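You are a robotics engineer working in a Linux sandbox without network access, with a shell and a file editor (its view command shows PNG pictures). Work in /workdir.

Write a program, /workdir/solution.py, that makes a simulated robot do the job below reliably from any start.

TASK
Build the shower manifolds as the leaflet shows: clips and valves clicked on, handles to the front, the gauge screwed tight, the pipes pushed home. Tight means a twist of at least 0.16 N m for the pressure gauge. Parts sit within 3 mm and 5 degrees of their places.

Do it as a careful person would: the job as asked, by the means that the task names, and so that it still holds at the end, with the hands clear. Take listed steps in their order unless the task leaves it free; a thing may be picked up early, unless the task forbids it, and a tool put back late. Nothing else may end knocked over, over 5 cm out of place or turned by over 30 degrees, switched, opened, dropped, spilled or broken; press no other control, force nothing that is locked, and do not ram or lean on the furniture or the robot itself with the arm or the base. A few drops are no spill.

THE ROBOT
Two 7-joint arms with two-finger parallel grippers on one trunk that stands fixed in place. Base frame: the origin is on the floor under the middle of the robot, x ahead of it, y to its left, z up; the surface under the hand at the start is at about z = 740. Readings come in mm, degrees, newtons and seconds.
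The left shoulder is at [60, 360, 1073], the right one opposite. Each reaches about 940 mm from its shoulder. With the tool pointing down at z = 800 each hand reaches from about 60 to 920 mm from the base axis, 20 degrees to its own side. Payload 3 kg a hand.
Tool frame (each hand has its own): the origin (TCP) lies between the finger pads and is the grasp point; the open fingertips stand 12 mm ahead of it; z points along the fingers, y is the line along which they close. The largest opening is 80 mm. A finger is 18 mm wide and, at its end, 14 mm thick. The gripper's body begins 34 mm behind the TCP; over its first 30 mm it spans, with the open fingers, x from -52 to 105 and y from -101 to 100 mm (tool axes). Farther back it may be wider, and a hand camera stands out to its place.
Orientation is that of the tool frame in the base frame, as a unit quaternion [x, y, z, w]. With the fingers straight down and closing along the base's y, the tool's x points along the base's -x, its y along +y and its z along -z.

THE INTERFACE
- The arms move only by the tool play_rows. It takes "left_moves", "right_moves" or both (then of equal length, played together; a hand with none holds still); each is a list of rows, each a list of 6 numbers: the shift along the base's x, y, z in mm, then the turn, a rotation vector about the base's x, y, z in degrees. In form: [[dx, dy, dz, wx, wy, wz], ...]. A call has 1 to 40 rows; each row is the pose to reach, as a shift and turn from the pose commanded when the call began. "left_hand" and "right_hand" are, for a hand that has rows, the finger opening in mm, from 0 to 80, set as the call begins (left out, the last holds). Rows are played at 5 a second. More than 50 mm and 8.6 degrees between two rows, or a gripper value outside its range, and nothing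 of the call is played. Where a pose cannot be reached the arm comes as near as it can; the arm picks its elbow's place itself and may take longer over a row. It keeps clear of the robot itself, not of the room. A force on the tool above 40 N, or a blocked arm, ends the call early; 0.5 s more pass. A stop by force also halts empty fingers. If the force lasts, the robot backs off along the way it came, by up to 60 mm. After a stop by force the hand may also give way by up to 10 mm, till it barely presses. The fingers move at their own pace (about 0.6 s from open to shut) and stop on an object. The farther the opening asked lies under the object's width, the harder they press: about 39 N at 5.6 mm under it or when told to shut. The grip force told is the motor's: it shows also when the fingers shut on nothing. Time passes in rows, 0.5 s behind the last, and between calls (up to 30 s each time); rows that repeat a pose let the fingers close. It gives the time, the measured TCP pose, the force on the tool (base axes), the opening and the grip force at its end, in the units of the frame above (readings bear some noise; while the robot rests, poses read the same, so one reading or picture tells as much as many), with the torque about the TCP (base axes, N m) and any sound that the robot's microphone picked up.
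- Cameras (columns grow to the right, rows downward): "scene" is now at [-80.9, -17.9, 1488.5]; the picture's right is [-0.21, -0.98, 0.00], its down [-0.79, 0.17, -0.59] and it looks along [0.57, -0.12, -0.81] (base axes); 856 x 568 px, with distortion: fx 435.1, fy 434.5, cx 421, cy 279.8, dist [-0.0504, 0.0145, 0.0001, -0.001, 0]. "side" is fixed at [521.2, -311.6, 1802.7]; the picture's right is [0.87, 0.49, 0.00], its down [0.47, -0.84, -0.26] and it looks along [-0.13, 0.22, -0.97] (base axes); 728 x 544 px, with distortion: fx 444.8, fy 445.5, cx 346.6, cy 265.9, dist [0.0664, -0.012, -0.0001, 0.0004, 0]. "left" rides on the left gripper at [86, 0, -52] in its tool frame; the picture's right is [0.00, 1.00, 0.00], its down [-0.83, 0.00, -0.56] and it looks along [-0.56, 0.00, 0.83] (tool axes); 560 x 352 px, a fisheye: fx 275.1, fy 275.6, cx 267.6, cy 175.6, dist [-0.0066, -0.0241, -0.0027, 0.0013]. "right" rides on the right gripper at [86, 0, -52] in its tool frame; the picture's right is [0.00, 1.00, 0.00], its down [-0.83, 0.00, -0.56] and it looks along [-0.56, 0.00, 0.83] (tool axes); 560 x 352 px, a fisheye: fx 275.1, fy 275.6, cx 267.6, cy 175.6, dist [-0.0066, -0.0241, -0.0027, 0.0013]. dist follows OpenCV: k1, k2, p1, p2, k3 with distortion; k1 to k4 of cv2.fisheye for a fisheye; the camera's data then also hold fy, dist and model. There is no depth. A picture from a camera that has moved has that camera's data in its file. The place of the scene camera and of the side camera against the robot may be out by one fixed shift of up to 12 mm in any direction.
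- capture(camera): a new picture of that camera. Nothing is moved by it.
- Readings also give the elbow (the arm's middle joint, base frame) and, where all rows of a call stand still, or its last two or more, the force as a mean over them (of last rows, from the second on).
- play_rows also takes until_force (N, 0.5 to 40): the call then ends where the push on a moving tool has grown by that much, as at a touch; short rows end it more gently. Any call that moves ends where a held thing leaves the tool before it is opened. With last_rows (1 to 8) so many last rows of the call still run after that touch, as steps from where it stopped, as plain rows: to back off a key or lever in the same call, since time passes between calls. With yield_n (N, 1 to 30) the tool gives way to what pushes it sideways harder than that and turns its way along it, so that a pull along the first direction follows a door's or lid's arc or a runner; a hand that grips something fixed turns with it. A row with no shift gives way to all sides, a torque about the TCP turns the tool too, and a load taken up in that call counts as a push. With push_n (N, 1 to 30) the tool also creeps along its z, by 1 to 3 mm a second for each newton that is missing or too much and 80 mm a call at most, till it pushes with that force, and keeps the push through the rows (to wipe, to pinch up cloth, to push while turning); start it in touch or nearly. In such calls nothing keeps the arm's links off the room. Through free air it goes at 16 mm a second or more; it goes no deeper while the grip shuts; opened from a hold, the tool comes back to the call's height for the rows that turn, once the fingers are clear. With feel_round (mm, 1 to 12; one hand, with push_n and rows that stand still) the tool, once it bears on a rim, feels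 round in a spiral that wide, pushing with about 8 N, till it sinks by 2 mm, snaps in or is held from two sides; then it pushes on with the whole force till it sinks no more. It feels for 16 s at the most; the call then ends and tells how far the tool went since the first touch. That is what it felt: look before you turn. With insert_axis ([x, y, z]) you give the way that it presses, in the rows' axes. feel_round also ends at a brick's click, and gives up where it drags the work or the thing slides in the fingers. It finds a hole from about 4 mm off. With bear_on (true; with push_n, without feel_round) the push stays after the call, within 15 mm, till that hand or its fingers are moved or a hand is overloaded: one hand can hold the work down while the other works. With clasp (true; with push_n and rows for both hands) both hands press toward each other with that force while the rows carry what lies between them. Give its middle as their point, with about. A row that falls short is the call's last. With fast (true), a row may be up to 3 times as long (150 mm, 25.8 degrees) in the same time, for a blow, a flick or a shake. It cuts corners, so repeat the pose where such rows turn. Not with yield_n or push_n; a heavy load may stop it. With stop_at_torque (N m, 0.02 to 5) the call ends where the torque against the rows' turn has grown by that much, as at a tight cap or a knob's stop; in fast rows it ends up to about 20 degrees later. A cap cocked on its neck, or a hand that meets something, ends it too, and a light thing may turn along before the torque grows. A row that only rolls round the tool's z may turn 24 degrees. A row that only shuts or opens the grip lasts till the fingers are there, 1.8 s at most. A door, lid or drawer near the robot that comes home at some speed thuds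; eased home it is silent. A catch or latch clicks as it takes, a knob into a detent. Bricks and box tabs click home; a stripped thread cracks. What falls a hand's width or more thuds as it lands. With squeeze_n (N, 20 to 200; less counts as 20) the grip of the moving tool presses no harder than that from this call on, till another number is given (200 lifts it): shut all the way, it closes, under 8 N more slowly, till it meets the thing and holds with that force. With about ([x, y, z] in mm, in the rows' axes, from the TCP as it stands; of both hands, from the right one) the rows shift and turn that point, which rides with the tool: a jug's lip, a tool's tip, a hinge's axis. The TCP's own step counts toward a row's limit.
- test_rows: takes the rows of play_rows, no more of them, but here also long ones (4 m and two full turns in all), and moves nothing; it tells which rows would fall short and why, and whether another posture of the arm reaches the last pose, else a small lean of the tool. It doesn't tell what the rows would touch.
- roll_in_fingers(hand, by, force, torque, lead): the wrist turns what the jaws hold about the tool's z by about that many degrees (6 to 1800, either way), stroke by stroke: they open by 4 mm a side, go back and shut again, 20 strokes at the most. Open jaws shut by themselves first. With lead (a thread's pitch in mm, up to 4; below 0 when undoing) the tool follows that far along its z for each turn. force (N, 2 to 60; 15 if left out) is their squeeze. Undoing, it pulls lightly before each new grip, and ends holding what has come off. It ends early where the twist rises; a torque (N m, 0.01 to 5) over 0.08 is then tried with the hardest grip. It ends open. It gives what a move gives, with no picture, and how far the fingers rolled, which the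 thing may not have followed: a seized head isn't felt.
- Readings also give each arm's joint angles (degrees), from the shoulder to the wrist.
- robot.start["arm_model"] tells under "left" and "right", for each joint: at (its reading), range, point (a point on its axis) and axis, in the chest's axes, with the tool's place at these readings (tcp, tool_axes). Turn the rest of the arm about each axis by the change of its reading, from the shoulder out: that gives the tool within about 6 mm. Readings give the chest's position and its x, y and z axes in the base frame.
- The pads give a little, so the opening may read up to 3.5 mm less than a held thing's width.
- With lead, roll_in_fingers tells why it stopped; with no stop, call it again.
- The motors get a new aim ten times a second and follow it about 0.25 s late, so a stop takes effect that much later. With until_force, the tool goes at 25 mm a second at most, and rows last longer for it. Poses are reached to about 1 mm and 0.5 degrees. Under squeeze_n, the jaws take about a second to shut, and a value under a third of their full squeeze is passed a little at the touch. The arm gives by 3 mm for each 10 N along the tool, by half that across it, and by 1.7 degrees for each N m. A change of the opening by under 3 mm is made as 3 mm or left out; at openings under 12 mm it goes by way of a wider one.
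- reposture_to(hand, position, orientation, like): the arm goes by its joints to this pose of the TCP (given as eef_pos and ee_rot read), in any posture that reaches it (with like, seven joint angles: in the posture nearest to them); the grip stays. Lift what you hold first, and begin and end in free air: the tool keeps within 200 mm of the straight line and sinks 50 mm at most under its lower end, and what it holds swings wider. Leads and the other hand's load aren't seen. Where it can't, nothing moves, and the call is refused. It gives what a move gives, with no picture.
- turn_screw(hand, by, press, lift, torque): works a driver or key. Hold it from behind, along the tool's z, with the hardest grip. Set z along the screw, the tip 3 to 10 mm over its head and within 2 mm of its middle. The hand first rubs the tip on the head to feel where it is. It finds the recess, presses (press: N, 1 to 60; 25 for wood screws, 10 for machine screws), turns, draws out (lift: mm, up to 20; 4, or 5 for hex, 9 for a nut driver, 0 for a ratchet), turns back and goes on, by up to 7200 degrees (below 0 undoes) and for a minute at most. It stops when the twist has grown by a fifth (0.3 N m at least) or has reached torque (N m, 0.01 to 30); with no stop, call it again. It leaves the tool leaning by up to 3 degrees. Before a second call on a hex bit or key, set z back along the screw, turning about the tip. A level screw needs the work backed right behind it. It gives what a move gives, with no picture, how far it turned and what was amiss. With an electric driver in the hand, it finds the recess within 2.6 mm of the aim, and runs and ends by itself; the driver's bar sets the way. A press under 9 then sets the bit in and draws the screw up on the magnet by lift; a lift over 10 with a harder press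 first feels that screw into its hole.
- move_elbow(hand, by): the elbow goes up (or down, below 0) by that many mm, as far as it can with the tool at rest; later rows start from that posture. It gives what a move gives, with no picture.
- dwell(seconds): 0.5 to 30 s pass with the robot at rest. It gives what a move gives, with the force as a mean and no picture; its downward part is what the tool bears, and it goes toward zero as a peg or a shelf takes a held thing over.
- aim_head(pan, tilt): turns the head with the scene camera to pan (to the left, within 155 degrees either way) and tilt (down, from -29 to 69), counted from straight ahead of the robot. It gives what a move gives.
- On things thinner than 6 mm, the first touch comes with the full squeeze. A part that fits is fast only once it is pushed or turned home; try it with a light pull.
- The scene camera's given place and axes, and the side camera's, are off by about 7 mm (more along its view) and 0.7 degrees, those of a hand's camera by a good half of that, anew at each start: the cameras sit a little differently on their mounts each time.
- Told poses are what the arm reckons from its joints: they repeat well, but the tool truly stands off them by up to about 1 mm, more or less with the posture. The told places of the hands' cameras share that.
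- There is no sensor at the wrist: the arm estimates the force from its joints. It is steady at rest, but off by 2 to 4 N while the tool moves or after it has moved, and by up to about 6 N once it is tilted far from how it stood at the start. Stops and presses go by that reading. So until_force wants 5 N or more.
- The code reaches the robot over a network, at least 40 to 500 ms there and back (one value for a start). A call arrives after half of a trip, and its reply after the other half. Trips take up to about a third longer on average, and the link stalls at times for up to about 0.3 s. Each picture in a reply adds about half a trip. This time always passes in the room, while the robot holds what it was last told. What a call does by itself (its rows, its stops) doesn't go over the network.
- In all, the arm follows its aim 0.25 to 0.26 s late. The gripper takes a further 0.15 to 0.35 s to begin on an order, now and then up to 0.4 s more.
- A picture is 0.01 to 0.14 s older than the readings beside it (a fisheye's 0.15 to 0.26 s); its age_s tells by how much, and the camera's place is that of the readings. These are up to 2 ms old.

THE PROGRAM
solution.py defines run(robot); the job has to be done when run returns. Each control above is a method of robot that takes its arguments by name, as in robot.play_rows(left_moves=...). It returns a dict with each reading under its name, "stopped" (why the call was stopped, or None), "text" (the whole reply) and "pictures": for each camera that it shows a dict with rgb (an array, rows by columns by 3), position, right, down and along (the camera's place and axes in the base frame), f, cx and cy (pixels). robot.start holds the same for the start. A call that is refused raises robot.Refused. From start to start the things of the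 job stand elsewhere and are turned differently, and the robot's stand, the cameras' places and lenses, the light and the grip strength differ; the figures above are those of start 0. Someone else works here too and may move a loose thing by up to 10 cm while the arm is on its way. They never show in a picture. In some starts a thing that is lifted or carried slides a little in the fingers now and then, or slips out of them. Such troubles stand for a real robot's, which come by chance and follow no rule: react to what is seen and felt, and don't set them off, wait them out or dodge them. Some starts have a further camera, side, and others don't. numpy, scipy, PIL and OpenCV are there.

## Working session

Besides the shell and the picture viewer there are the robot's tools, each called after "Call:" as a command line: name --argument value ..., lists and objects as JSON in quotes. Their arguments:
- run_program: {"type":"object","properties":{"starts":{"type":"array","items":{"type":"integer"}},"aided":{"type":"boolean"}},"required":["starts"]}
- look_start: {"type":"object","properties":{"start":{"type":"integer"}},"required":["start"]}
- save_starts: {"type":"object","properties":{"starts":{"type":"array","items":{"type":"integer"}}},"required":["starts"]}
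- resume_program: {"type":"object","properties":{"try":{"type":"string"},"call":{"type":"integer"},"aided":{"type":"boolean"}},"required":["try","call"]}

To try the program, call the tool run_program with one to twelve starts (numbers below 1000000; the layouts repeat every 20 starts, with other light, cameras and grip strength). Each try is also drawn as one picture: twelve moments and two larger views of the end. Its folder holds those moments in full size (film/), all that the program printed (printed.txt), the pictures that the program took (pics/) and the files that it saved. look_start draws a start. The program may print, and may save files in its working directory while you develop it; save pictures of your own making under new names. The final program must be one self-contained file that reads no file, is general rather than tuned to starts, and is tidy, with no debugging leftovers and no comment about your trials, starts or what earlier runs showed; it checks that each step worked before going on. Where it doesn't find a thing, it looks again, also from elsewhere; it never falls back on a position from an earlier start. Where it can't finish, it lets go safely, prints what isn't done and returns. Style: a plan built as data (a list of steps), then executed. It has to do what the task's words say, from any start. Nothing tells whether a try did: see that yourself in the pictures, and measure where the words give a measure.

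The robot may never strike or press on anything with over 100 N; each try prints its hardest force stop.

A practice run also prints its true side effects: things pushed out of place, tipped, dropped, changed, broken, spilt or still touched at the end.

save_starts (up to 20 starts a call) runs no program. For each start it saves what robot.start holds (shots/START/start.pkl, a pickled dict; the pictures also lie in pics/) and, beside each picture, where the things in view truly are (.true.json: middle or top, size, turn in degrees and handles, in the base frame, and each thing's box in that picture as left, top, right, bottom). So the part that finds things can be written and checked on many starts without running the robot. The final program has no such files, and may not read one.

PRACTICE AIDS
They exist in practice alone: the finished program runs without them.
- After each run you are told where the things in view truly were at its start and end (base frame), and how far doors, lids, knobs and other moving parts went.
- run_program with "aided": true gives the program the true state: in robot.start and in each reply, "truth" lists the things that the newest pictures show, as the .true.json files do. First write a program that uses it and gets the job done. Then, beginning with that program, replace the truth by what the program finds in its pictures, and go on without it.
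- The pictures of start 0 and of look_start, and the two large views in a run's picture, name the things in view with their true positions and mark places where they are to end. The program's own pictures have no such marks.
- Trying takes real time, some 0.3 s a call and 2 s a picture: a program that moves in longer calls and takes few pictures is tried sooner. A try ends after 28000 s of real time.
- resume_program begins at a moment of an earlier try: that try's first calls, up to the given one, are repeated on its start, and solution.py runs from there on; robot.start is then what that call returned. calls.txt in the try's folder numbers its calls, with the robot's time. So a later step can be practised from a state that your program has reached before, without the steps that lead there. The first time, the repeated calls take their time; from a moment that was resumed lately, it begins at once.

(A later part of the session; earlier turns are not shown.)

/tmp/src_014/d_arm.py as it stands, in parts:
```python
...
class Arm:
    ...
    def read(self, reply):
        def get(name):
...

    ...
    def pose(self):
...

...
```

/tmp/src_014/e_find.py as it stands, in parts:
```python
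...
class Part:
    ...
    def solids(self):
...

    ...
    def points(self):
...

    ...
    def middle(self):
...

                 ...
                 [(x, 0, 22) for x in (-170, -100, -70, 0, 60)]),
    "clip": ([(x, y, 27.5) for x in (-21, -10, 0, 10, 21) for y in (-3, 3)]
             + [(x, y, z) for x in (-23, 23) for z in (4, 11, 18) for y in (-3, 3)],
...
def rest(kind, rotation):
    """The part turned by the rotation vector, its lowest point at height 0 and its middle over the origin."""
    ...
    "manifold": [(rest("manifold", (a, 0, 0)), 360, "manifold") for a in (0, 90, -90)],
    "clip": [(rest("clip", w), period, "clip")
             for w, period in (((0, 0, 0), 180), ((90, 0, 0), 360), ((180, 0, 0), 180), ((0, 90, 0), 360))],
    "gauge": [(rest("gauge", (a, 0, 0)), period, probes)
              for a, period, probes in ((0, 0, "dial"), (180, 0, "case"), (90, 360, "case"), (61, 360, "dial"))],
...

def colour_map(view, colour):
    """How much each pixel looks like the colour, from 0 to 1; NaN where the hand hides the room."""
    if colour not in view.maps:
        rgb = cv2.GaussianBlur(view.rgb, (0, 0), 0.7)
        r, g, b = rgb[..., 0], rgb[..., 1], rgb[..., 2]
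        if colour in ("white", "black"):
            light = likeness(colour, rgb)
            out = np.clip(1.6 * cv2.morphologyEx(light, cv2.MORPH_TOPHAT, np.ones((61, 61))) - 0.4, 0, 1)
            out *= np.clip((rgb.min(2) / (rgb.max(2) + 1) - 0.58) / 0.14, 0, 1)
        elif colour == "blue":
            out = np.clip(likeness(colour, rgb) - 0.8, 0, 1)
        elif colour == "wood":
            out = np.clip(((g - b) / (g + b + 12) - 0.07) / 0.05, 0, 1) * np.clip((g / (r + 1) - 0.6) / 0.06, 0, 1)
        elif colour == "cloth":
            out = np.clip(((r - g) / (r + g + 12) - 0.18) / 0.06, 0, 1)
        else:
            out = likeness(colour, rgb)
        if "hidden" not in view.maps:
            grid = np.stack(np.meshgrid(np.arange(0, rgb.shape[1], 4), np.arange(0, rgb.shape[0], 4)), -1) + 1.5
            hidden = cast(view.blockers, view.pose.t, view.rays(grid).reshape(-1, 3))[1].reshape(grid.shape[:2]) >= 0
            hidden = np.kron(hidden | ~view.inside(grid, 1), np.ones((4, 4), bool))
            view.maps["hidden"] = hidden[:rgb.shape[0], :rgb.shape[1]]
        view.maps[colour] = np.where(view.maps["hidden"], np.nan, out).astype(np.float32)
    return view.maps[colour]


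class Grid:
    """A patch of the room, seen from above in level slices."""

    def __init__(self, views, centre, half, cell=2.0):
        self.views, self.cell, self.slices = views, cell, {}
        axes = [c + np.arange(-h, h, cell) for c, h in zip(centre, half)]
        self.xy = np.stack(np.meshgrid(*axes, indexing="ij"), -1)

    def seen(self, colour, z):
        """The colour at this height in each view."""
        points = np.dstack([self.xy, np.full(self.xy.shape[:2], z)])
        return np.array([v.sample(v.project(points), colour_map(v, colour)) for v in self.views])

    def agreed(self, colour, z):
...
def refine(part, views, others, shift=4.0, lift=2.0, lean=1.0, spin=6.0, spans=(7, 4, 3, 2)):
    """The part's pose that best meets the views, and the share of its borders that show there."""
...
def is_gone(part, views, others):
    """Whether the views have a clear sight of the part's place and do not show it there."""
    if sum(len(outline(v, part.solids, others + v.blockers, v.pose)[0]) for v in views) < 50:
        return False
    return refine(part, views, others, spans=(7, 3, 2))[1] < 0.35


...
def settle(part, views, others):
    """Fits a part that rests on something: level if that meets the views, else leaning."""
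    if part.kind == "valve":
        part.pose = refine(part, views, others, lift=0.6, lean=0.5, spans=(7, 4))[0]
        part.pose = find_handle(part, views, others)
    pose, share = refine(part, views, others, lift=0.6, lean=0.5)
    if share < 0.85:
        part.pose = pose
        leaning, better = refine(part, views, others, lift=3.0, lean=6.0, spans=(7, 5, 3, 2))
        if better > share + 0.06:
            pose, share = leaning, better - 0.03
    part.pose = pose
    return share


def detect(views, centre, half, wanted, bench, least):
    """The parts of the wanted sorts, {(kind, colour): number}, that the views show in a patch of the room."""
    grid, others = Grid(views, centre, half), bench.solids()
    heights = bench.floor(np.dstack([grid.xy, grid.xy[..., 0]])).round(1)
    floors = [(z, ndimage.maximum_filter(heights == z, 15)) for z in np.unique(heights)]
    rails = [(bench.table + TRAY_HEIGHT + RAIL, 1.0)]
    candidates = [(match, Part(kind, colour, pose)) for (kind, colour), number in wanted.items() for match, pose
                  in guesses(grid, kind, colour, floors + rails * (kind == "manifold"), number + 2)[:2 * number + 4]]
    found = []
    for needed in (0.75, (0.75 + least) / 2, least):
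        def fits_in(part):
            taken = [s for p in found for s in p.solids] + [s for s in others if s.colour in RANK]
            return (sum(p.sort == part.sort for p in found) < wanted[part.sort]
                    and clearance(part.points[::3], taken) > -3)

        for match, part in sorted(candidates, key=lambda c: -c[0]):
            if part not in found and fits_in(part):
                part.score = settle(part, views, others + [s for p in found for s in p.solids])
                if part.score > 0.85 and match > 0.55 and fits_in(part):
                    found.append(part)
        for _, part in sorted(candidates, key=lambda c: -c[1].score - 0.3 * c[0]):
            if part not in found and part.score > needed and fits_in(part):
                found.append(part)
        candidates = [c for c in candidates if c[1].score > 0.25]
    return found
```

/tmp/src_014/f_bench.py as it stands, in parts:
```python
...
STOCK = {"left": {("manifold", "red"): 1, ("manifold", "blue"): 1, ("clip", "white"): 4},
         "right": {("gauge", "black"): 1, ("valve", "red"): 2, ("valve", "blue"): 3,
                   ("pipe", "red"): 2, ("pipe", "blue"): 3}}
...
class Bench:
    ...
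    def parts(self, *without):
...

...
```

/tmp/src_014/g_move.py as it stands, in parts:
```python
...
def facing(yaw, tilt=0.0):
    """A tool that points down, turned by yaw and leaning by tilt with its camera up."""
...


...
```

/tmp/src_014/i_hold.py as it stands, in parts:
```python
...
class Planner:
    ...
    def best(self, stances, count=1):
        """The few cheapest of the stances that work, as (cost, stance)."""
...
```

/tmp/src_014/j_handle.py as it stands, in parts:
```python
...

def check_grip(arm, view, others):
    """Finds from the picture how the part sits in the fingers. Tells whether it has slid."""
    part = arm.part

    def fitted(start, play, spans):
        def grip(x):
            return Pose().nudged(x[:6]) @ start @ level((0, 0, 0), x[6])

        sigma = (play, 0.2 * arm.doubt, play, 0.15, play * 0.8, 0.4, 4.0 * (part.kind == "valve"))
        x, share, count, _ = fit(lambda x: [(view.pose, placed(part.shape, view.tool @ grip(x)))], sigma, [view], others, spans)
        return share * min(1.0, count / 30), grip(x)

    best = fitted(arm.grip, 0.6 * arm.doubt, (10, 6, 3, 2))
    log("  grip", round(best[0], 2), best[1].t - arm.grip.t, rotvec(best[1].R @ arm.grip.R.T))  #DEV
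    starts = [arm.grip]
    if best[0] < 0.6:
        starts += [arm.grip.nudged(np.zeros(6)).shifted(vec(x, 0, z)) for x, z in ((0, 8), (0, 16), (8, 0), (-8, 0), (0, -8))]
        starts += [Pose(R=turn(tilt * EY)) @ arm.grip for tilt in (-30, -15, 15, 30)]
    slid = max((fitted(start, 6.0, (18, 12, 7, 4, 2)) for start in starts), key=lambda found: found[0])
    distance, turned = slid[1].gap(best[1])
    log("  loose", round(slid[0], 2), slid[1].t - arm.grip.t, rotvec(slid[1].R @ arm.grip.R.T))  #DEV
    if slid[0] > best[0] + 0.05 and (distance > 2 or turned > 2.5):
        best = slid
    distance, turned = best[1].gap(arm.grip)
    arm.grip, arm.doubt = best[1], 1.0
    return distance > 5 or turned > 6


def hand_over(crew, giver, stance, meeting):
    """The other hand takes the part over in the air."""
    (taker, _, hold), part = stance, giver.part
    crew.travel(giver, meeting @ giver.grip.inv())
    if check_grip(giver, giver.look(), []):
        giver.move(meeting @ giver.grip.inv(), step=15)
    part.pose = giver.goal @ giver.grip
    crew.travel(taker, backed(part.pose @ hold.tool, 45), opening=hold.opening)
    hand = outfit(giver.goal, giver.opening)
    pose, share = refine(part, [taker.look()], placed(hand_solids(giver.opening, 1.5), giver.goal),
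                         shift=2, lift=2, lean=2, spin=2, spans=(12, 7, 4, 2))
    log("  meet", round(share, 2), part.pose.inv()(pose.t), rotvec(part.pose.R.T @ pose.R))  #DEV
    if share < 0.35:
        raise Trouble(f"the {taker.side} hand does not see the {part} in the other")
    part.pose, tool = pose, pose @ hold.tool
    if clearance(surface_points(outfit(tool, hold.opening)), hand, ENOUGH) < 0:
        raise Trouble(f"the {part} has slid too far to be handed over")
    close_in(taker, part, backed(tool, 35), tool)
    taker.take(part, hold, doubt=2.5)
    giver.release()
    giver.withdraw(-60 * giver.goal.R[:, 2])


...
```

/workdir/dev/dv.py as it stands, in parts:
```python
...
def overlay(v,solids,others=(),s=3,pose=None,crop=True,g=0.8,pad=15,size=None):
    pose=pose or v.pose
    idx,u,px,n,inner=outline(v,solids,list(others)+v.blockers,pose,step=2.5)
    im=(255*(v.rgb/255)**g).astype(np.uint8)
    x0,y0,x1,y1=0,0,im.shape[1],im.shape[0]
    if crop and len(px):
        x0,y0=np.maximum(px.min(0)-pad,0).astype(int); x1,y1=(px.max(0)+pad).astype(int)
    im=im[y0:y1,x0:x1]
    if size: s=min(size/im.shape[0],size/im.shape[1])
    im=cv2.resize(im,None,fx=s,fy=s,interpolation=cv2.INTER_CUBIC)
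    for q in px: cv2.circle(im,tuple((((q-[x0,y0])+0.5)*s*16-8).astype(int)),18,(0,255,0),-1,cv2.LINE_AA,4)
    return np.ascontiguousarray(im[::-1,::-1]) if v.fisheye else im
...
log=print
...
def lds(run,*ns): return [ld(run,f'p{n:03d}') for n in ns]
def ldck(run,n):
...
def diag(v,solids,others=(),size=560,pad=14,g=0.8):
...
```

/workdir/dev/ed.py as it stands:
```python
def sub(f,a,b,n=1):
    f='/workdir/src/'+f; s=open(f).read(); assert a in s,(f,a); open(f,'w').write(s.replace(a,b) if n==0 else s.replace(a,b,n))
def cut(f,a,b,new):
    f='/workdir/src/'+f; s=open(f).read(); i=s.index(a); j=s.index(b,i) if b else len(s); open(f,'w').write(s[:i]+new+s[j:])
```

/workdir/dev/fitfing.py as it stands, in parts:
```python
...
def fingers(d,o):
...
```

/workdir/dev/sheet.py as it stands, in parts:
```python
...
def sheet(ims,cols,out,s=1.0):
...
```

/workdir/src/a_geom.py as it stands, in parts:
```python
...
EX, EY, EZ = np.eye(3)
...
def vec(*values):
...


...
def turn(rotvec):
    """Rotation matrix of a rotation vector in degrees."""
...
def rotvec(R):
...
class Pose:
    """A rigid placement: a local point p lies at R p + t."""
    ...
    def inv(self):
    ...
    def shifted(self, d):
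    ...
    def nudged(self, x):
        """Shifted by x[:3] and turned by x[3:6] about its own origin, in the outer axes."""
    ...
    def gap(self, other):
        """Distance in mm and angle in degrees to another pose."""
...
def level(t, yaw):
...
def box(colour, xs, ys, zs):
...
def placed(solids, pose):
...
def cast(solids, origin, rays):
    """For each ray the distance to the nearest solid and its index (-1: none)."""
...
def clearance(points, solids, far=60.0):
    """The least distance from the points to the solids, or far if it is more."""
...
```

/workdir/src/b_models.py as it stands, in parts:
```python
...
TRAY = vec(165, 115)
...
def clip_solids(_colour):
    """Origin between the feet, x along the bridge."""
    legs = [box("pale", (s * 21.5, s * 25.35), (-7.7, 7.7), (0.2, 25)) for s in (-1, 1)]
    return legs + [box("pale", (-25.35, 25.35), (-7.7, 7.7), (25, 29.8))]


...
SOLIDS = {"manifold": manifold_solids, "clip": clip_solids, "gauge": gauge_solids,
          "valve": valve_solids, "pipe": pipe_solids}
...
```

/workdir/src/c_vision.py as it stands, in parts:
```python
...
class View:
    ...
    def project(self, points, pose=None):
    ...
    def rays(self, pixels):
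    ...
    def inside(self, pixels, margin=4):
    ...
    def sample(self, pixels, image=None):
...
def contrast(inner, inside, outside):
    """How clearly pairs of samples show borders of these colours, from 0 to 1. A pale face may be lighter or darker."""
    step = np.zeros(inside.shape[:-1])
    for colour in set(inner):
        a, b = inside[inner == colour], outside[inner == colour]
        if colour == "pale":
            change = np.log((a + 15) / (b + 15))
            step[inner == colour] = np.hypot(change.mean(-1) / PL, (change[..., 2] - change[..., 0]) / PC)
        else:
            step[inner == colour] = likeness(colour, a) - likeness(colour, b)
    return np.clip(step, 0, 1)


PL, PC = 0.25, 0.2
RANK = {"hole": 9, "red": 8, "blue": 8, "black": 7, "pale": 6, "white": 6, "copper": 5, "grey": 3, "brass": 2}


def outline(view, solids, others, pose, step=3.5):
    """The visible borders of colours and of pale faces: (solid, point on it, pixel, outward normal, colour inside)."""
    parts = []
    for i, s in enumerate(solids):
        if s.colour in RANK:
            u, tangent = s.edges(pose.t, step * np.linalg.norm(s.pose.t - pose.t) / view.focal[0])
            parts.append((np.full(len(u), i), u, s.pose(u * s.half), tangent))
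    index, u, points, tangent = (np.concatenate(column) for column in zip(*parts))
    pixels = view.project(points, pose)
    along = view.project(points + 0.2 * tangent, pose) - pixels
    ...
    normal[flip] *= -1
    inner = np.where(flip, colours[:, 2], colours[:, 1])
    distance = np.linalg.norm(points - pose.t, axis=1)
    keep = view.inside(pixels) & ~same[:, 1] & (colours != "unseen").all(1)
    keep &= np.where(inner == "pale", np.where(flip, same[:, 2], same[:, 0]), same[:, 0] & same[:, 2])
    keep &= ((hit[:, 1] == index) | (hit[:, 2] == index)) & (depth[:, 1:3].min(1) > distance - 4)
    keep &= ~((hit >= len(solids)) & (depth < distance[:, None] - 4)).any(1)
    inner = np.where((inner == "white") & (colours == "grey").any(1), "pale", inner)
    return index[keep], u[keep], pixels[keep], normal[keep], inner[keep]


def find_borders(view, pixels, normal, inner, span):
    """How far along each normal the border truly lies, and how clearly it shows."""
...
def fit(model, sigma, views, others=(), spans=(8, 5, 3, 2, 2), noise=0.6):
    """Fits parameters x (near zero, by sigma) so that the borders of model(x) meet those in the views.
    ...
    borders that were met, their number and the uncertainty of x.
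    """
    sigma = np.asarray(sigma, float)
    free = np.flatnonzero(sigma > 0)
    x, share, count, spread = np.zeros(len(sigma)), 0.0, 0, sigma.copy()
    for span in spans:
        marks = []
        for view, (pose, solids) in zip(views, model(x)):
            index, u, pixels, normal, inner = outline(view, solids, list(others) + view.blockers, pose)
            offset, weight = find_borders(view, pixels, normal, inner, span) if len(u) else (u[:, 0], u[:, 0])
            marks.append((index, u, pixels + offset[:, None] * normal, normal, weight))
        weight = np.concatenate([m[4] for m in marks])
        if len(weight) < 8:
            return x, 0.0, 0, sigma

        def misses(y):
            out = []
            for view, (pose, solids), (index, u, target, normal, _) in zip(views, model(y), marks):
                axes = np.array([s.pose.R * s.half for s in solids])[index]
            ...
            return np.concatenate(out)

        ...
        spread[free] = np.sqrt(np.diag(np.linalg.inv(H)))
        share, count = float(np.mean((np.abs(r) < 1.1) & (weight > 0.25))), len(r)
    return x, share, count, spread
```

View /workdir/v/a.png

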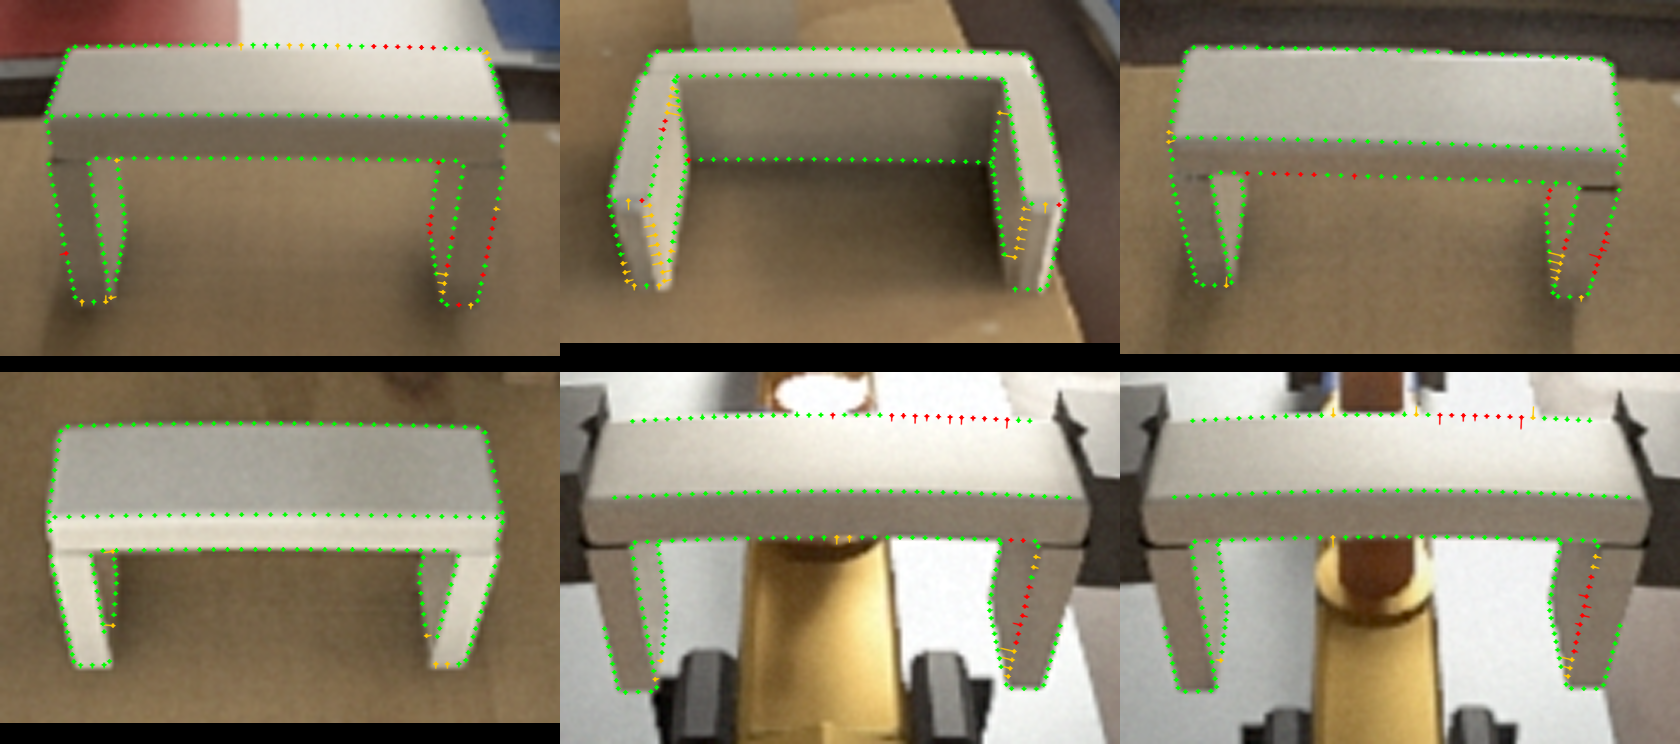

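```bash
cd /workdir && cat > /tmp/e.py <<'EOF'
exec(open('/workdir/dev/ed.py').read())
sub('b_models.py','''    legs = [box("pale", (s * 21.5, s * 25.35), (-7.7, 7.7), (0.2, 25)) for s in (-1, 1)]
    return legs + [box("pale", (-25.35, 25.35), (-7.7, 7.7), (25, 29.8))]
''','''    legs = [box("pale", (s * 21.2, s * 25.9), (-7.3, 7.3), (0.3, 23.8)) for s in (-1, 1)]
    return legs + [box("pale", (-25.3, 25.3), (-7.3, 7.3), (23.8, 29.7))]
''')
sub('c_vision.py','change.mean(-1) / PL, (change[..., 2] - change[..., 0]) / PC)','change.mean(-1) / 0.25, (change[..., 2] - change[..., 0]) / 0.2)')
sub('c_vision.py','''PL, PC = 0.25, 0.2
''','')
sub('c_vision.py','''"grey": 3, "brass": 2}

''','''"grey": 3, "brass": 2}
# Points on borders: the solid, the place on it and in the room, the pixel, the outward normal, the colour inside.
Borders = namedtuple("Borders", "index u points pixels normal inner")

''')
sub('c_vision.py','''    """The visible borders of colours and of pale faces: (solid, point on it, pixel, outward normal, colour inside)."""''','''    """The borders of the solids' colours and pale faces that show to a camera at the pose."""''')
sub('c_vision.py','    return index[keep], u[keep], pixels[keep], normal[keep], inner[keep]','    return Borders(*(column[keep] for column in (index, u, points, pixels, normal, inner)))')
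sub('c_vision.py','''            index, u, pixels, normal, inner = outline(view, solids, list(others) + view.blockers, pose)
            offset, weight = find_borders(view, pixels, normal, inner, span) if len(u) else (u[:, 0], u[:, 0])
            marks.append((index, u, pixels + offset[:, None] * normal, normal, weight))
        weight = np.concatenate([m[4] for m in marks])
''','''            index, u, points, pixels, normal, inner = outline(view, solids, list(others) + view.blockers, pose)
            offset, weight = find_borders(view, pixels, normal, inner, span) if len(u) else (u[:, 0], u[:, 0])
            slack = np.maximum(1.1, 0.55 * view.focal[0] / np.linalg.norm(points - pose.t, axis=1))
            marks.append((index, u, pixels + offset[:, None] * normal, normal, weight, slack))
        weight, slack = (np.concatenate([mark[k] for mark in marks]) for k in (4, 5))
''')
sub('c_vision.py','(index, u, target, normal, _) in zip','(index, u, target, normal, *_) in zip')
sub('c_vision.py','np.mean((np.abs(r) < 1.1) & (weight > 0.25))','np.mean((np.abs(r) < slack) & (weight > 0.25))')
cut('j_handle.py','def check_grip(','def hand_over(','''def likely_slides(view, part, grip):
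    """The grips, shifted and tilted between the pads, at which the part's borders show best."""
    steps = np.arange(-15, 15.1, 1.5)
    shifts, found = vec(*[(x, 0, z) for x in steps for z in steps]), []
    for tilt in np.arange(-36, 36.1, 2):
        tilted = Pose(R=turn(tilt * EY)) @ grip
        borders = outline(view, placed(part.shape, view.tool @ tilted), view.blockers, view.pose, step=7)
        if len(borders.u) > 12:
            pixels, across = view.project(borders.points[:, None] + shifts @ view.tool.R.T), 2.5 * borders.normal[:, None]
            shown = contrast(borders.inner, view.sample(pixels - across), view.sample(pixels + across))
            score = (shown * view.inside(pixels)).mean(0)
            found.append((score.max(), tilted.shifted(shifts[score.argmax()])))
    return [grip for _, grip in sorted(found, key=lambda pair: -pair[0])[:5]]


def check_grip(arm, view, others):
    """Finds from the picture how the part sits in the fingers. Tells whether it has slid."""
    part = arm.part

    def fitted(start, play, spans):
        def grip(x):
            return Pose().nudged(x[:6]) @ start @ level((0, 0, 0), x[6])

        sigma = (play, 0.2 * arm.doubt, play, 0.15, play * 0.8, 0.4, {"valve": 4.0, "clip": 1.2}.get(part.kind, 0))
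        x, share, count, _ = fit(lambda x: [(view.pose, placed(part.shape, view.tool @ grip(x)))], sigma, [view], others, spans)
        return share * min(1.0, count / 30), grip(x)

    share, grip = max((fitted(arm.grip, 0.6 * arm.doubt, spans) for spans in ((3, 3, 2), (8, 5, 3, 2))), key=lambda f: f[0])
    log("  grip", round(share, 2), grip.t - arm.grip.t, rotvec(grip.R @ arm.grip.R.T))  #DEV
    starts = [grip] + (likely_slides(view, part, arm.grip) if share < 0.8 else [])
    better, slid = max((fitted(start, 4.0, (6, 4, 3, 2)) for start in starts), key=lambda f: f[0])
    log("  loose", round(better, 2), slid.t - arm.grip.t, rotvec(slid.R @ arm.grip.R.T))  #DEV
    distance, turned = slid.gap(grip)
    if better > max(share + 0.07, 0.55) and (distance > 1.5 or turned > 2):
        grip = slid
    elif share < 0.4:
        grip = arm.grip
    distance, turned = grip.gap(arm.grip)
    arm.grip, arm.doubt = grip, 1.0
    return distance > 5 or turned > 6


''')
sub('e_find.py','outline(v, part.solids, others + v.blockers, v.pose)[0])','outline(v, part.solids, others + v.blockers, v.pose).u)')
EOF
python3 /tmp/e.py; sed -i 's/idx,u,px,n,inner=outline/idx,u,_,px,n,inner=outline/' dev/dv.py; grep -n "outline(" dev/*.py src/*.py | grep -v "^dev/dv" | head; cat > /tmp/t.py <<'EOF'
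exec(open('/workdir/dev/dv.py').read())
import time
class A: pass
rng=np.random.default_rng(0)
def test(run,n,part,grip,others):
    v=lds(run,n)[0]; a=A(); a.part=part; a.grip=grip; a.doubt=1.0
    print('==',run,n); check_grip(a,v,others); true=a.grip
    global log
    keep=log; log=lambda *a:None
    out=[]
    for k in range(6):
        d=Pose((rng.uniform(-8,8),0,rng.uniform(-8,8)),turn(rng.uniform(-15,15)*EY)); a.grip=d@true; t=time.time(); check_grip(a,v,others)
        tip=np.linalg.norm(a.grip.t-true.t); out.append((round(tip,1),round(a.grip.gap(true)[1],1)))
    print('   recovered',[(float(p),float(q)) for p,q in out],round(time.time()-t,1),'s'); log=keep
    return diag(v,placed(part.shape,v.tool@true),others)
ims=[]
c=Part('clip','white',Pose())
b=ldck('014_start24',4).bench
for n in (39,48): ims.append(test('014_start24',n,c,Pose((0,0,28),facing(90)).inv(),b.solids()))
ims.append(test('014_start35',31,c,Pose((0,5.4,3),turn((69.3,69.3,-69.3))).inv(),[]))
for run in ('014_start24','014_start35'):
  for n,col in ((21,'red'),(24,'blue')): ims.append(test(run,n,Part('manifold',col,Pose()),Pose((-14,0,19),facing(0)).inv(),[]))
sheet(ims[:6],3,'/workdir/v/a.png')
EOF
python3 /tmp/t.py
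```

```text
src/c_vision.py:89:def outline(view, solids, others, pose, step=3.5):
src/c_vision.py:152:            index, u, points, pixels, normal, inner = outline(view, solids, list(others) + view.blockers, pose)
src/e_find.py:170:    if sum(len(outline(v, part.solids, others + v.blockers, v.pose).u) for v in views) < 50:
src/j_handle.py:48:        borders = outline(view, placed(part.shape, view.tool @ tilted), view.blockers, view.pose, step=7)
== 014_start24 39
  grip 0.84 [ 0.37  0.02 -0.67] [ 0.03 -0.03 -0.54]
  loose 0.84 [ 0.61  0.02 -1.29] [ 0.07 -0.93 -0.51]
   recovered [(0.7, 1.1), (0.6, 0.8), (0.7, 1.1), (0.8, 1.1), (0.8, 1.1), (0.8, 1.1)] 0.5 s
== 014_start24 48
  grip 0.84 [-0.97 -0.    0.13] [ 0.02  0.23 -0.05]
  loose 0.83 [-1.15  0.01  0.71] [0.05 1.2  0.11]
   recovered [(0.5, 0.6), (0.7, 1.1), (0.7, 1.3), (0.6, 1.1), (0.5, 0.7), (0.6, 0.8)] 0.6 s
== 014_start35 31
  grip 0.72 [-1.08 -0.02  0.15] [-0.56  0.01 -0.11]
  loose 0.76 [-2.07  0.02 -0.19] [-0.55  1.65 -0.03]
   recovered [(1.0, 1.6), (0.9, 1.2), (1.0, 1.6), (1.1, 1.8), (1.1, 1.7), (1.0, 1.6)] 0.5 s
== 014_start24 21
  grip 0.67 [0.52 0.02 0.59] [ 0.03 -0.06  0.07]
  loose 0.68 [0.62 0.03 0.67] [0.06 0.02 0.07]
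   recovered [(0.1, 0.1), (0.1, 0.0), (0.1, 0.1), (0.1, 0.1), (0.1, 0.1), (0.1, 0.1)] 0.6 s
== 014_start24 24
  grip 0.66 [ 0.28  0.01 -0.25] [ 0.03 -0.16 -0.03]
  loose 0.63 [-0.1   0.02 -0.46] [-0.   -1.1   0.03]
   recovered [(0.4, 0.9), (0.4, 1.0), (0.4, 0.9), (0.4, 0.9), (0.4, 0.9), (0.4, 0.9)] 0.6 s
== 014_start35 21
  grip 0.74 [ 0.4   0.02 -0.05] [ 0.03 -0.09  0.02]
  loose 0.76 [ 0.44 -0.01 -0.22] [ 0.02 -0.21  0.05]
   recovered [(0.2, 0.2), (0.2, 0.1), (0.2, 0.1), (0.2, 0.1), (0.3, 0.3), (0.2, 0.1)] 0.6 s
== 014_start35 24
  grip 0.76 [-0.3  -0.04 -0.07] [ 0.01 -0.11 -0.01]
  loose 0.78 [-0.64 -0.03 -0.45] [ 0.01 -0.6  -0.03]
   recovered [(0.6, 0.6), (0.6, 0.5), (0.7, 0.6), (0.7, 0.7), (0.3, 0.3), (0.3, 0.3)] 0.6 s
```

View /workdir/v/a.png

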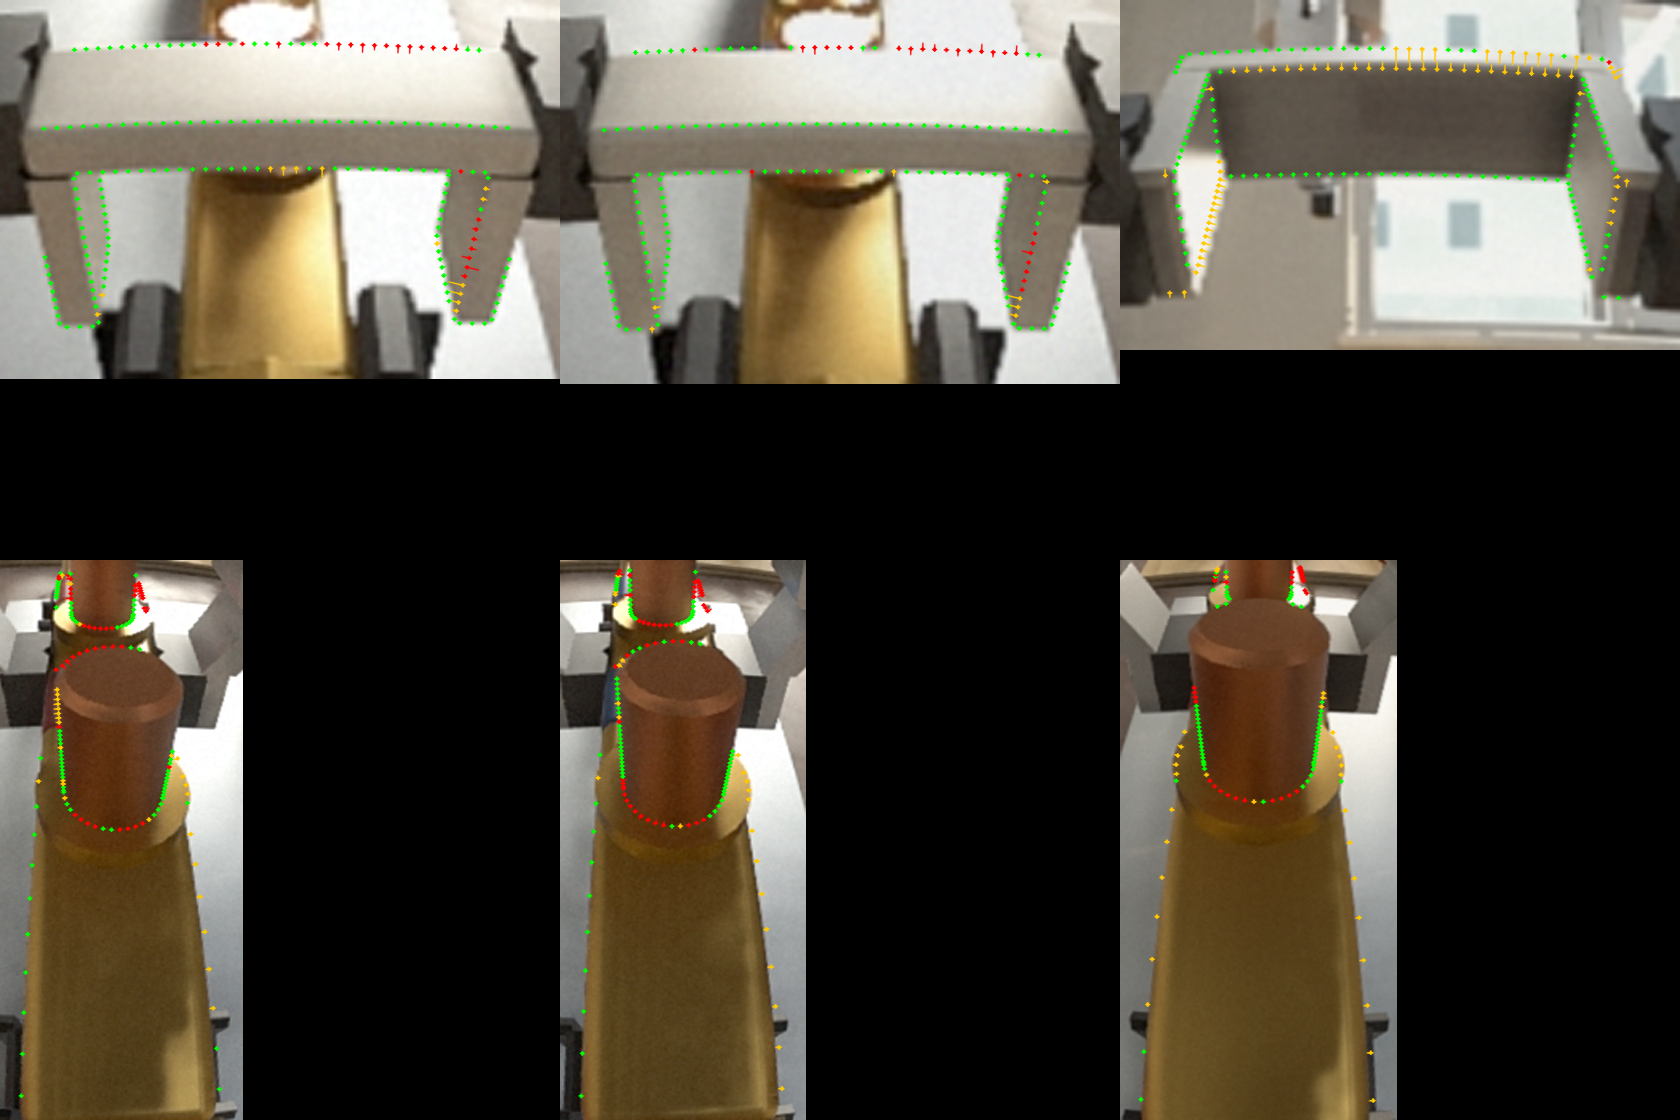

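```bash
cd /workdir && cat dev/tdet.py; ls runs/008_start3 runs/008_start10 runs/004_start7 | tr '\n' ' '; cat > /tmp/t.py <<'EOF'
exec(open('/workdir/dev/dv.py').read())
import time
for run,sets in (('014_start35',[((14,15,16),True),((27,28,29),False)]),('014_start24',[((14,15,16),True),((27,28,29),False),((31,32,33),False),((35,36,37),False),((44,45,46),False)])):
  for ns,first in sets:
    b=ldck(run,2 if first else 4).bench
    for p in b.parts(): p.shape=SOLIDS[p.kind](p.colour)
    b.loose=[p for p in b.loose if p.kind not in('clip','manifold')]
    views=lds(run,*ns); t=time.time()
    w=dict(STOCK['left']) if first else {('clip','white'):4}
    w[('clip','white')]=6
    found=detect(views,b.trays['left'].t[:2],TRAY+55 if first else (210,210),w,b,0.3)
    print(run,ns,round(time.time()-t,1))
    for p in found: print('   ',p,p.middle.round(1),p.pose.R[2].round(1),round(p.score,2))
EOF
python3 /tmp/t.py
```

```text
from dv import *
import time
def show(F,truth):
    for p in F:
        T=[t for t in truth if p.kind[:4] in t['name']]
        pts=p.points; loc=POINTS[p.kind]; c=p.pose((loc.min(0)+loc.max(0))/2)
        e=min((c-t['centre'] for t in T),key=np.linalg.norm) if T else 0
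        print('  ',p,p.middle,p.pose.R[2],round(heading(p.pose.R[:,0]),1),round(p.score,2),e)
for run,pre,c in (('004_start7','rt',(420,-460)),('004_start15','rt',(535,-385)),('004_start7','lt',(460,200))):
    m=pickle.load(open(f'cal_{run}_{pre[0]}.pkl','rb')); V=[ld(run,f'{pre}{k}',Pose(m[0],m[1])) for k in (0,1,2)]
    b=Bench(Pose(m[2],m[3])); side='right' if pre=='rt' else 'left'; b.trays[side]=spot_tray(V,c,b.table+12)[0]
    t0=time.time(); F=detect(V,c,(220,170),STOCK[side],b); print(run,pre,len(F),time.time()-t0); show(F,[t for v in V for t in v.truth])
for run in ('008_start3','008_start10'):
    b=ldbench(run)
    for side,ns in (('right',(6,7,8)),('left',(14,15,16))):
        V=lds(run,*ns); t0=time.time(); F=detect(V,b.trays[side].t[:2],(220,170),STOCK[side],b); print(run,side,len(F),time.time()-t0); show(F,[t for v in V for t in v.truth])
runs/004_start7: calls.txt film film.png log.txt lp0.pkl lp1.pkl lp2.pkl lp3.pkl lp4.pkl lp5.pkl lp6.pkl lt0.pkl lt1.pkl lt2.pkl lt3.pkl lt4.pkl lt5.pkl lt6.pkl lt7.pkl pics printed.txt rp0.pkl rp1.pkl rp2.pkl rp3.pkl rp4.pkl rp5.pkl rp6.pkl rp7.pkl rp8.pkl rp9.pkl rt0.pkl rt1.pkl rt2.pkl rt3.pkl rt4.pkl rt5.pkl rt6.pkl rt7.pkl rt8.pkl solution.py  runs/008_start10: bench.pkl calls.txt film film.png log.txt p001.pkl p002.pkl p003.pkl p004.pkl p005.pkl p006.pkl p007.pkl p008.pkl p009.pkl p010.pkl p011.pkl p012.pkl p013.pkl p014.pkl p015.pkl p016.pkl p017.pkl p018.pkl p019.pkl pics printed.txt solution.py  runs/008_start3: bench.pkl calls.txt film film.png log.txt p001.pkl p002.pkl p003.pkl p004.pkl p005.pkl p006.pkl p007.pkl p008.pkl p009.pkl p010.pkl p011.pkl p012.pkl p013.pkl p014.pkl p015.pkl p016.pkl p017.pkl p018.pkl p019.pkl pics printed.txt solution.py 014_start35 (14, 15, 16) 5.1
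    clip [432.4 164.5 759.4] [ 0.  1. -0.] 0.89
    red manifold [552.9 327.1 773.9] [ 0. -0.  1.] 0.81
    blue manifold [549.7 246.2 773.6] [ 0. -0.  1.] 0.81
    clip [571.6 168.5 769.7] [ 0. -0.  1.] 0.83
    clip [491.8 171.8 769.9] [ 0. -0.  1.] 0.75
    clip [639.9 163.9 760. ] [-0.1  1.   0. ] 0.68
    clip [619.  173.  759.4] [0. 1. 0.] 0.66
    clip [626.4 104.9 767.5] [-1.  -0.1  0.1] 0.36
014_start35 (27, 28, 29) 2.0
    clip [432.1 164.5 759.7] [ 0.  1. -0.] 0.91
    clip [638.5 166.6 759.4] [0. 1. 0.] 0.85
    clip [491.3 171.6 770. ] [ 0. -0.  1.] 0.83
    clip [571.1 168.1 769.7] [ 0. -0.  1.] 0.82
    clip [520.1  83.4 744.8] [-0.2  1.   0. ] 0.54
    clip [437.7 163.8 749.2] [ 0.   0.1 -1. ] 0.54
014_start24 (14, 15, 16) 5.6
    clip [519.4 271.3 769.9] [ 0. -0.  1.] 0.86
    clip [371.4 275.2 759.6] [-0.  1.  0.] 0.86
    blue manifold [495.8 348.8 773.6] [ 0. -0.  1.] 0.83
    clip [599.4 269.8 769.9] [ 0. -0.  1.] 0.84
    red manifold [497.3 429.7 773.6] [0. 0. 1.] 0.81
    clip [439.4 272.9 770.1] [ 0. -0.  1.] 0.79
    clip [440.4 268.1 758.8] [0.1 1.  0. ] 0.45
    clip [603.2 254.3 759.7] [-0.  1.  0.] 0.39
014_start24 (27, 28, 29) 2.7
    clip [371.4 275.2 759.7] [-0.  1.  0.] 0.9
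    clip [599.3 269.7 769.8] [ 0. -0.  1.] 0.88
    clip [439.1 272.8 769.6] [-0.  0.  1.] 0.83
    clip [519.  271.1 769.8] [ 0. -0.  1.] 0.8
    clip [370.7 275.  760.6] [-0.1 -0.2  1. ] 0.64
    clip [463.5 184.7 744.7] [-0.1  1.   0. ] 0.54
014_start24 (31, 32, 33) 2.8
    clip [609.9 324.8 769.9] [-0.  0.  1.] 0.82
    clip [462.5 183.4 744.9] [-0.2  1.  -0.1] 0.52
    clip [531.3 183.9 744.8] [ 0.2  1.  -0. ] 0.51
    clip [596.5 184.8 746.5] [-0.1  1.  -0.1] 0.32
    clip [601.3 185.  751.7] [-0.2  0.1 -1. ] 0.34
014_start24 (35, 36, 37) 2.8
    clip [371.  275.3 759.2] [-0.  1.  0.] 0.86
    clip [519.1 271.1 769.6] [ 0. -0.  1.] 0.84
    clip [609.3 325.2 769.8] [-0. -0.  1.] 0.84
    clip [438.9 272.7 769.6] [-0. -0.  1.] 0.81
    clip [468.5 183.8 744.3] [-0.2  1.   0. ] 0.49
    clip [535.5 186.5 750.1] [ 0.1  1.  -0.2] 0.47
014_start24 (44, 45, 46) 2.8
    clip [371.  275.6 759.4] [0. 1. 0.] 0.86
    clip [439.  272.4 769.7] [ 0. -0.  1.] 0.83
    clip [463.2 184.7 739.7] [-0.1  1.   0. ] 0.53
    clip [370.5 274.6 760. ] [-0.1 -0.3  0.9] 0.52
    clip [589.6 186.8 753.6] [0. 1. 0.] 0.32
    clip [408.7 184.  753.2] [ 0.1 -0.1 -1. ] 0.3
```

```bash
cd /workdir && cat > /tmp/e.py <<'EOF'
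exec(open('/workdir/dev/ed.py').read())
cut('e_find.py','    "clip": ([(x, y, 27.5)','    "dial"','''    "standing clip": ([(x, y, 29.7) for x in (-21, -10, 0, 10, 21) for y in (-3.5, 3.5)],
                      [(s * x, s * y, 29.7) for x, y in ((31, 4), (31, -4), (33, 0), (15, 13), (15, -13)) for s in (-1, 1)]),
    "lying clip": ([(x, 7.3, 26.8) for x in (-22, -11, 0, 11, 22)] + [(x, 7.3, z) for x in (-23.5, 23.5) for z in (3, 10, 17)],
                   [(s * x, 7.3, z) for x, z in ((10, 8), (10, 36), (32, 10), (32, 27), (23.5, -6)) for s in (-1, 1)]),
    "upturned clip": ([(x, y, z) for x, z in ((-23.5, 0), (23.5, 0), (-8, 24), (8, 24)) for y in (-3.5, 3.5)],
                      [(s * x, s * y, z) for x, y, z in ((32, 0, 0), (8, 13, 24), (8, -13, 24)) for s in (-1, 1)]),
    "clip on end": ([(-26, y, z) for y in (-3.5, 3.5) for z in (4, 11, 19, 26)],
                    [(-26, y, z) for y, z in ((0, -6), (0, 36), (13, 15), (-13, 15))]),
''')
cut('e_find.py','    "clip": [(rest("clip", w), period, "clip")','    "gauge": [(rest','''    "clip": [(rest("clip", w), period, probes)
             for w, period, probes in (((0, 0, 0), 180, "standing clip"), ((90, 0, 0), 360, "lying clip"),
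                                       ((180, 0, 0), 180, "upturned clip"), ((0, 90, 0), 360, "clip on end"))],
''')
cut('e_find.py','        if "hidden" not in view.maps:','class Grid','''        if "hidden" not in view.maps:
            view.maps["hidden"] = covered(view, view.blockers)
        view.maps[colour] = np.where(view.maps["hidden"], np.nan, out).astype(np.float32)
    return view.maps[colour]


''')
sub('e_find.py','def colour_map(view, colour):','''def covered(view, solids):
    """The pixels that show these solids, or nothing of use."""
    height, width, _ = view.rgb.shape
    grid = np.stack(np.meshgrid(np.arange(0, width, 2), np.arange(0, height, 2)), -1) + 0.5
    hit = cast(solids, view.pose.t, view.rays(grid).reshape(-1, 3))[1].reshape(grid.shape[:2]) >= 0
    return np.kron(ndimage.binary_dilation(hit) | ~view.inside(grid, 1), np.ones((2, 2), bool))[:height, :width]


def colour_map(view, colour):''')
sub('e_find.py','''    """A patch of the room, seen from above in level slices."""

    def __init__(self, views, centre, half, cell=2.0):
        self.views, self.cell, self.slices = views, cell, {}
''','''    """A patch of the room, seen from above in level slices, with the known solids left out."""

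    def __init__(self, views, centre, half, cell=2.0, known=()):
        self.views, self.cell, self.slices = views, cell, {}
        self.masks = [np.where(covered(view, known), np.nan, 0).astype(np.float32) for view in views]
''')
sub('e_find.py','''v.sample(v.project(points), colour_map(v, colour)) for v in self.views])''','''v.sample(v.project(points), colour_map(v, colour) + mask) for v, mask in zip(self.views, self.masks)])''')
sub('e_find.py','''    grid, others = Grid(views, centre, half), bench.solids()
''','''    others = bench.solids()
    grid = Grid(views, centre, half, known=others)
''')
sub('e_find.py','''    pose, share = refine(part, views, others, lift=0.6, lean=0.5)
''','''    pose, share = max((refine(part, views, others, lift=0.6, lean=0.5, spans=spans) for spans in ((3, 3, 2, 2), (7, 4, 3, 2))),
                      key=lambda found: found[1])
''')
sub('e_find.py','''            return (sum(p.sort == part.sort for p in found) < wanted[part.sort]
                    and clearance(part.points[::3], taken) > -3)''','''            return (sum(p.sort == part.sort for p in found) < wanted[part.sort]
                    and clearance(part.points, taken) > (-2 if part.kind == "clip" else -3))''')
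sub('e_find.py','''        return False
    return refine(part, views, others, spans=(7, 3, 2))[1] < 0.35''','''        return False
    return max(refine(part, views, others, spans=spans)[1] for spans in ((3, 2), (7, 3, 2))) < 0.42''')
sub('e_find.py','''                part.score = settle(part, views, others + [s for p in found for s in p.solids])
''','''                part.score = settle(part, views, others + [s for p in found for s in p.solids])
                part.match = match  #DEV
''')
EOF
python3 /tmp/e.py; sed -i "s/round(p.score,2))$/round(p.score,2),round(float(p.match),2))/" /tmp/t.py; python3 /tmp/t.py
```

```text
014_start35 (14, 15, 16) 6.2
    clip [638.7 166.7 759.3] [0. 1. 0.] 0.9 0.97
    clip [432.4 164.6 759.5] [ 0.  1. -0.] 0.89 0.97
    clip [571.5 168.5 769.7] [ 0. -0.  1.] 0.84 0.95
    red manifold [552.9 327.1 773.9] [ 0. -0.  1.] 0.81 1.0
    blue manifold [549.7 246.2 773.6] [ 0. -0.  1.] 0.81 0.97
    clip [491.7 171.8 769.9] [ 0. -0.  1.] 0.76 0.98
    clip [581.5  95.5 771.8] [-1.  0.  0.] 0.33 0.85
014_start35 (27, 28, 29) 2.4
    clip [432.1 164.6 759.7] [ 0.  1. -0.] 0.91 0.98
    clip [638.5 166.7 759.4] [0. 1. 0.] 0.84 1.0
    clip [491.3 171.5 770. ] [0. 0. 1.] 0.83 1.0
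    clip [571.1 168.1 769.7] [ 0. -0.  1.] 0.82 1.0
014_start24 (14, 15, 16) 7.0
    clip [519.3 271.3 769.9] [ 0. -0.  1.] 0.87 0.96
    clip [371.4 275.2 759.7] [-0.  1.  0.] 0.86 0.9
    blue manifold [495.8 348.8 773.6] [ 0. -0.  1.] 0.83 0.97
    clip [599.3 269.8 769.9] [ 0. -0.  1.] 0.84 0.93
    red manifold [497.3 429.7 773.6] [0. 0. 1.] 0.81 1.0
    clip [439.4 272.9 770.1] [ 0. -0.  1.] 0.8 0.96
    clip [497.  206.8 754.2] [-0.3 -0.5  0.8] 0.4 0.86
    clip [575.9 196.9 771.2] [-1.   0.   0.1] 0.32 0.83
014_start24 (27, 28, 29) 2.4
    clip [599.2 269.7 769.8] [ 0. -0.  1.] 0.88 0.96
    clip [371.4 275.2 759.7] [-0.  1.  0.] 0.89 0.95
    clip [439.1 272.8 769.6] [-0.  0.  1.] 0.84 1.0
    clip [519.  271.1 769.8] [ 0. -0.  1.] 0.8 1.0
    clip [410.2 144.2 764.1] [ 0. -0.  1.] 0.31 0.89
014_start24 (31, 32, 33) 3.4
    clip [438.3 271.8 768.7] [0. 0. 1.] 0.87 0.97
    clip [371.  275.1 759.6] [-0.  1.  0.] 0.91 0.89
    clip [609.9 324.8 769.9] [-0.  0.  1.] 0.83 0.99
    clip [519.1 271.  770.1] [-0. -0.  1.] 0.74 1.0
    clip [377.4 276.7 768.5] [ 0.1 -0.4  0.9] 0.57 0.85
    clip [427.  168.6 772. ] [-1.  -0.1 -0. ] 0.34 0.83
014_start24 (35, 36, 37) 3.0
    clip [371.  275.3 759.2] [-0.  1.  0.] 0.86 0.99
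    clip [519.  271.1 769.6] [ 0. -0.  1.] 0.85 0.96
    clip [438.9 272.7 769.6] [-0. -0.  1.] 0.8 0.99
    clip [609.2 325.2 769.9] [-0.  0.  1.] 0.82 0.87
    clip [398.1 185.3 752.1] [-0.2 -0.  -1. ] 0.37 0.88
014_start24 (44, 45, 46) 3.5
    clip [371.  275.6 759.4] [0. 1. 0.] 0.86 0.97
    clip [439.  272.4 769.7] [ 0. -0.  1.] 0.84 0.99
    clip [606.8 310.3 778.1] [-1.  0.  0.] 0.45 0.86
    clip [398.7 188.  749.8] [ 0.  -0.2 -1. ] 0.38 0.87
    clip [579.  183.5 761.7] [ 0.1 -0.   1. ] 0.35 0.91
    clip [275.9 223.  750.6] [ 0.1 -0.1 -1. ] 0.35 0.85
```

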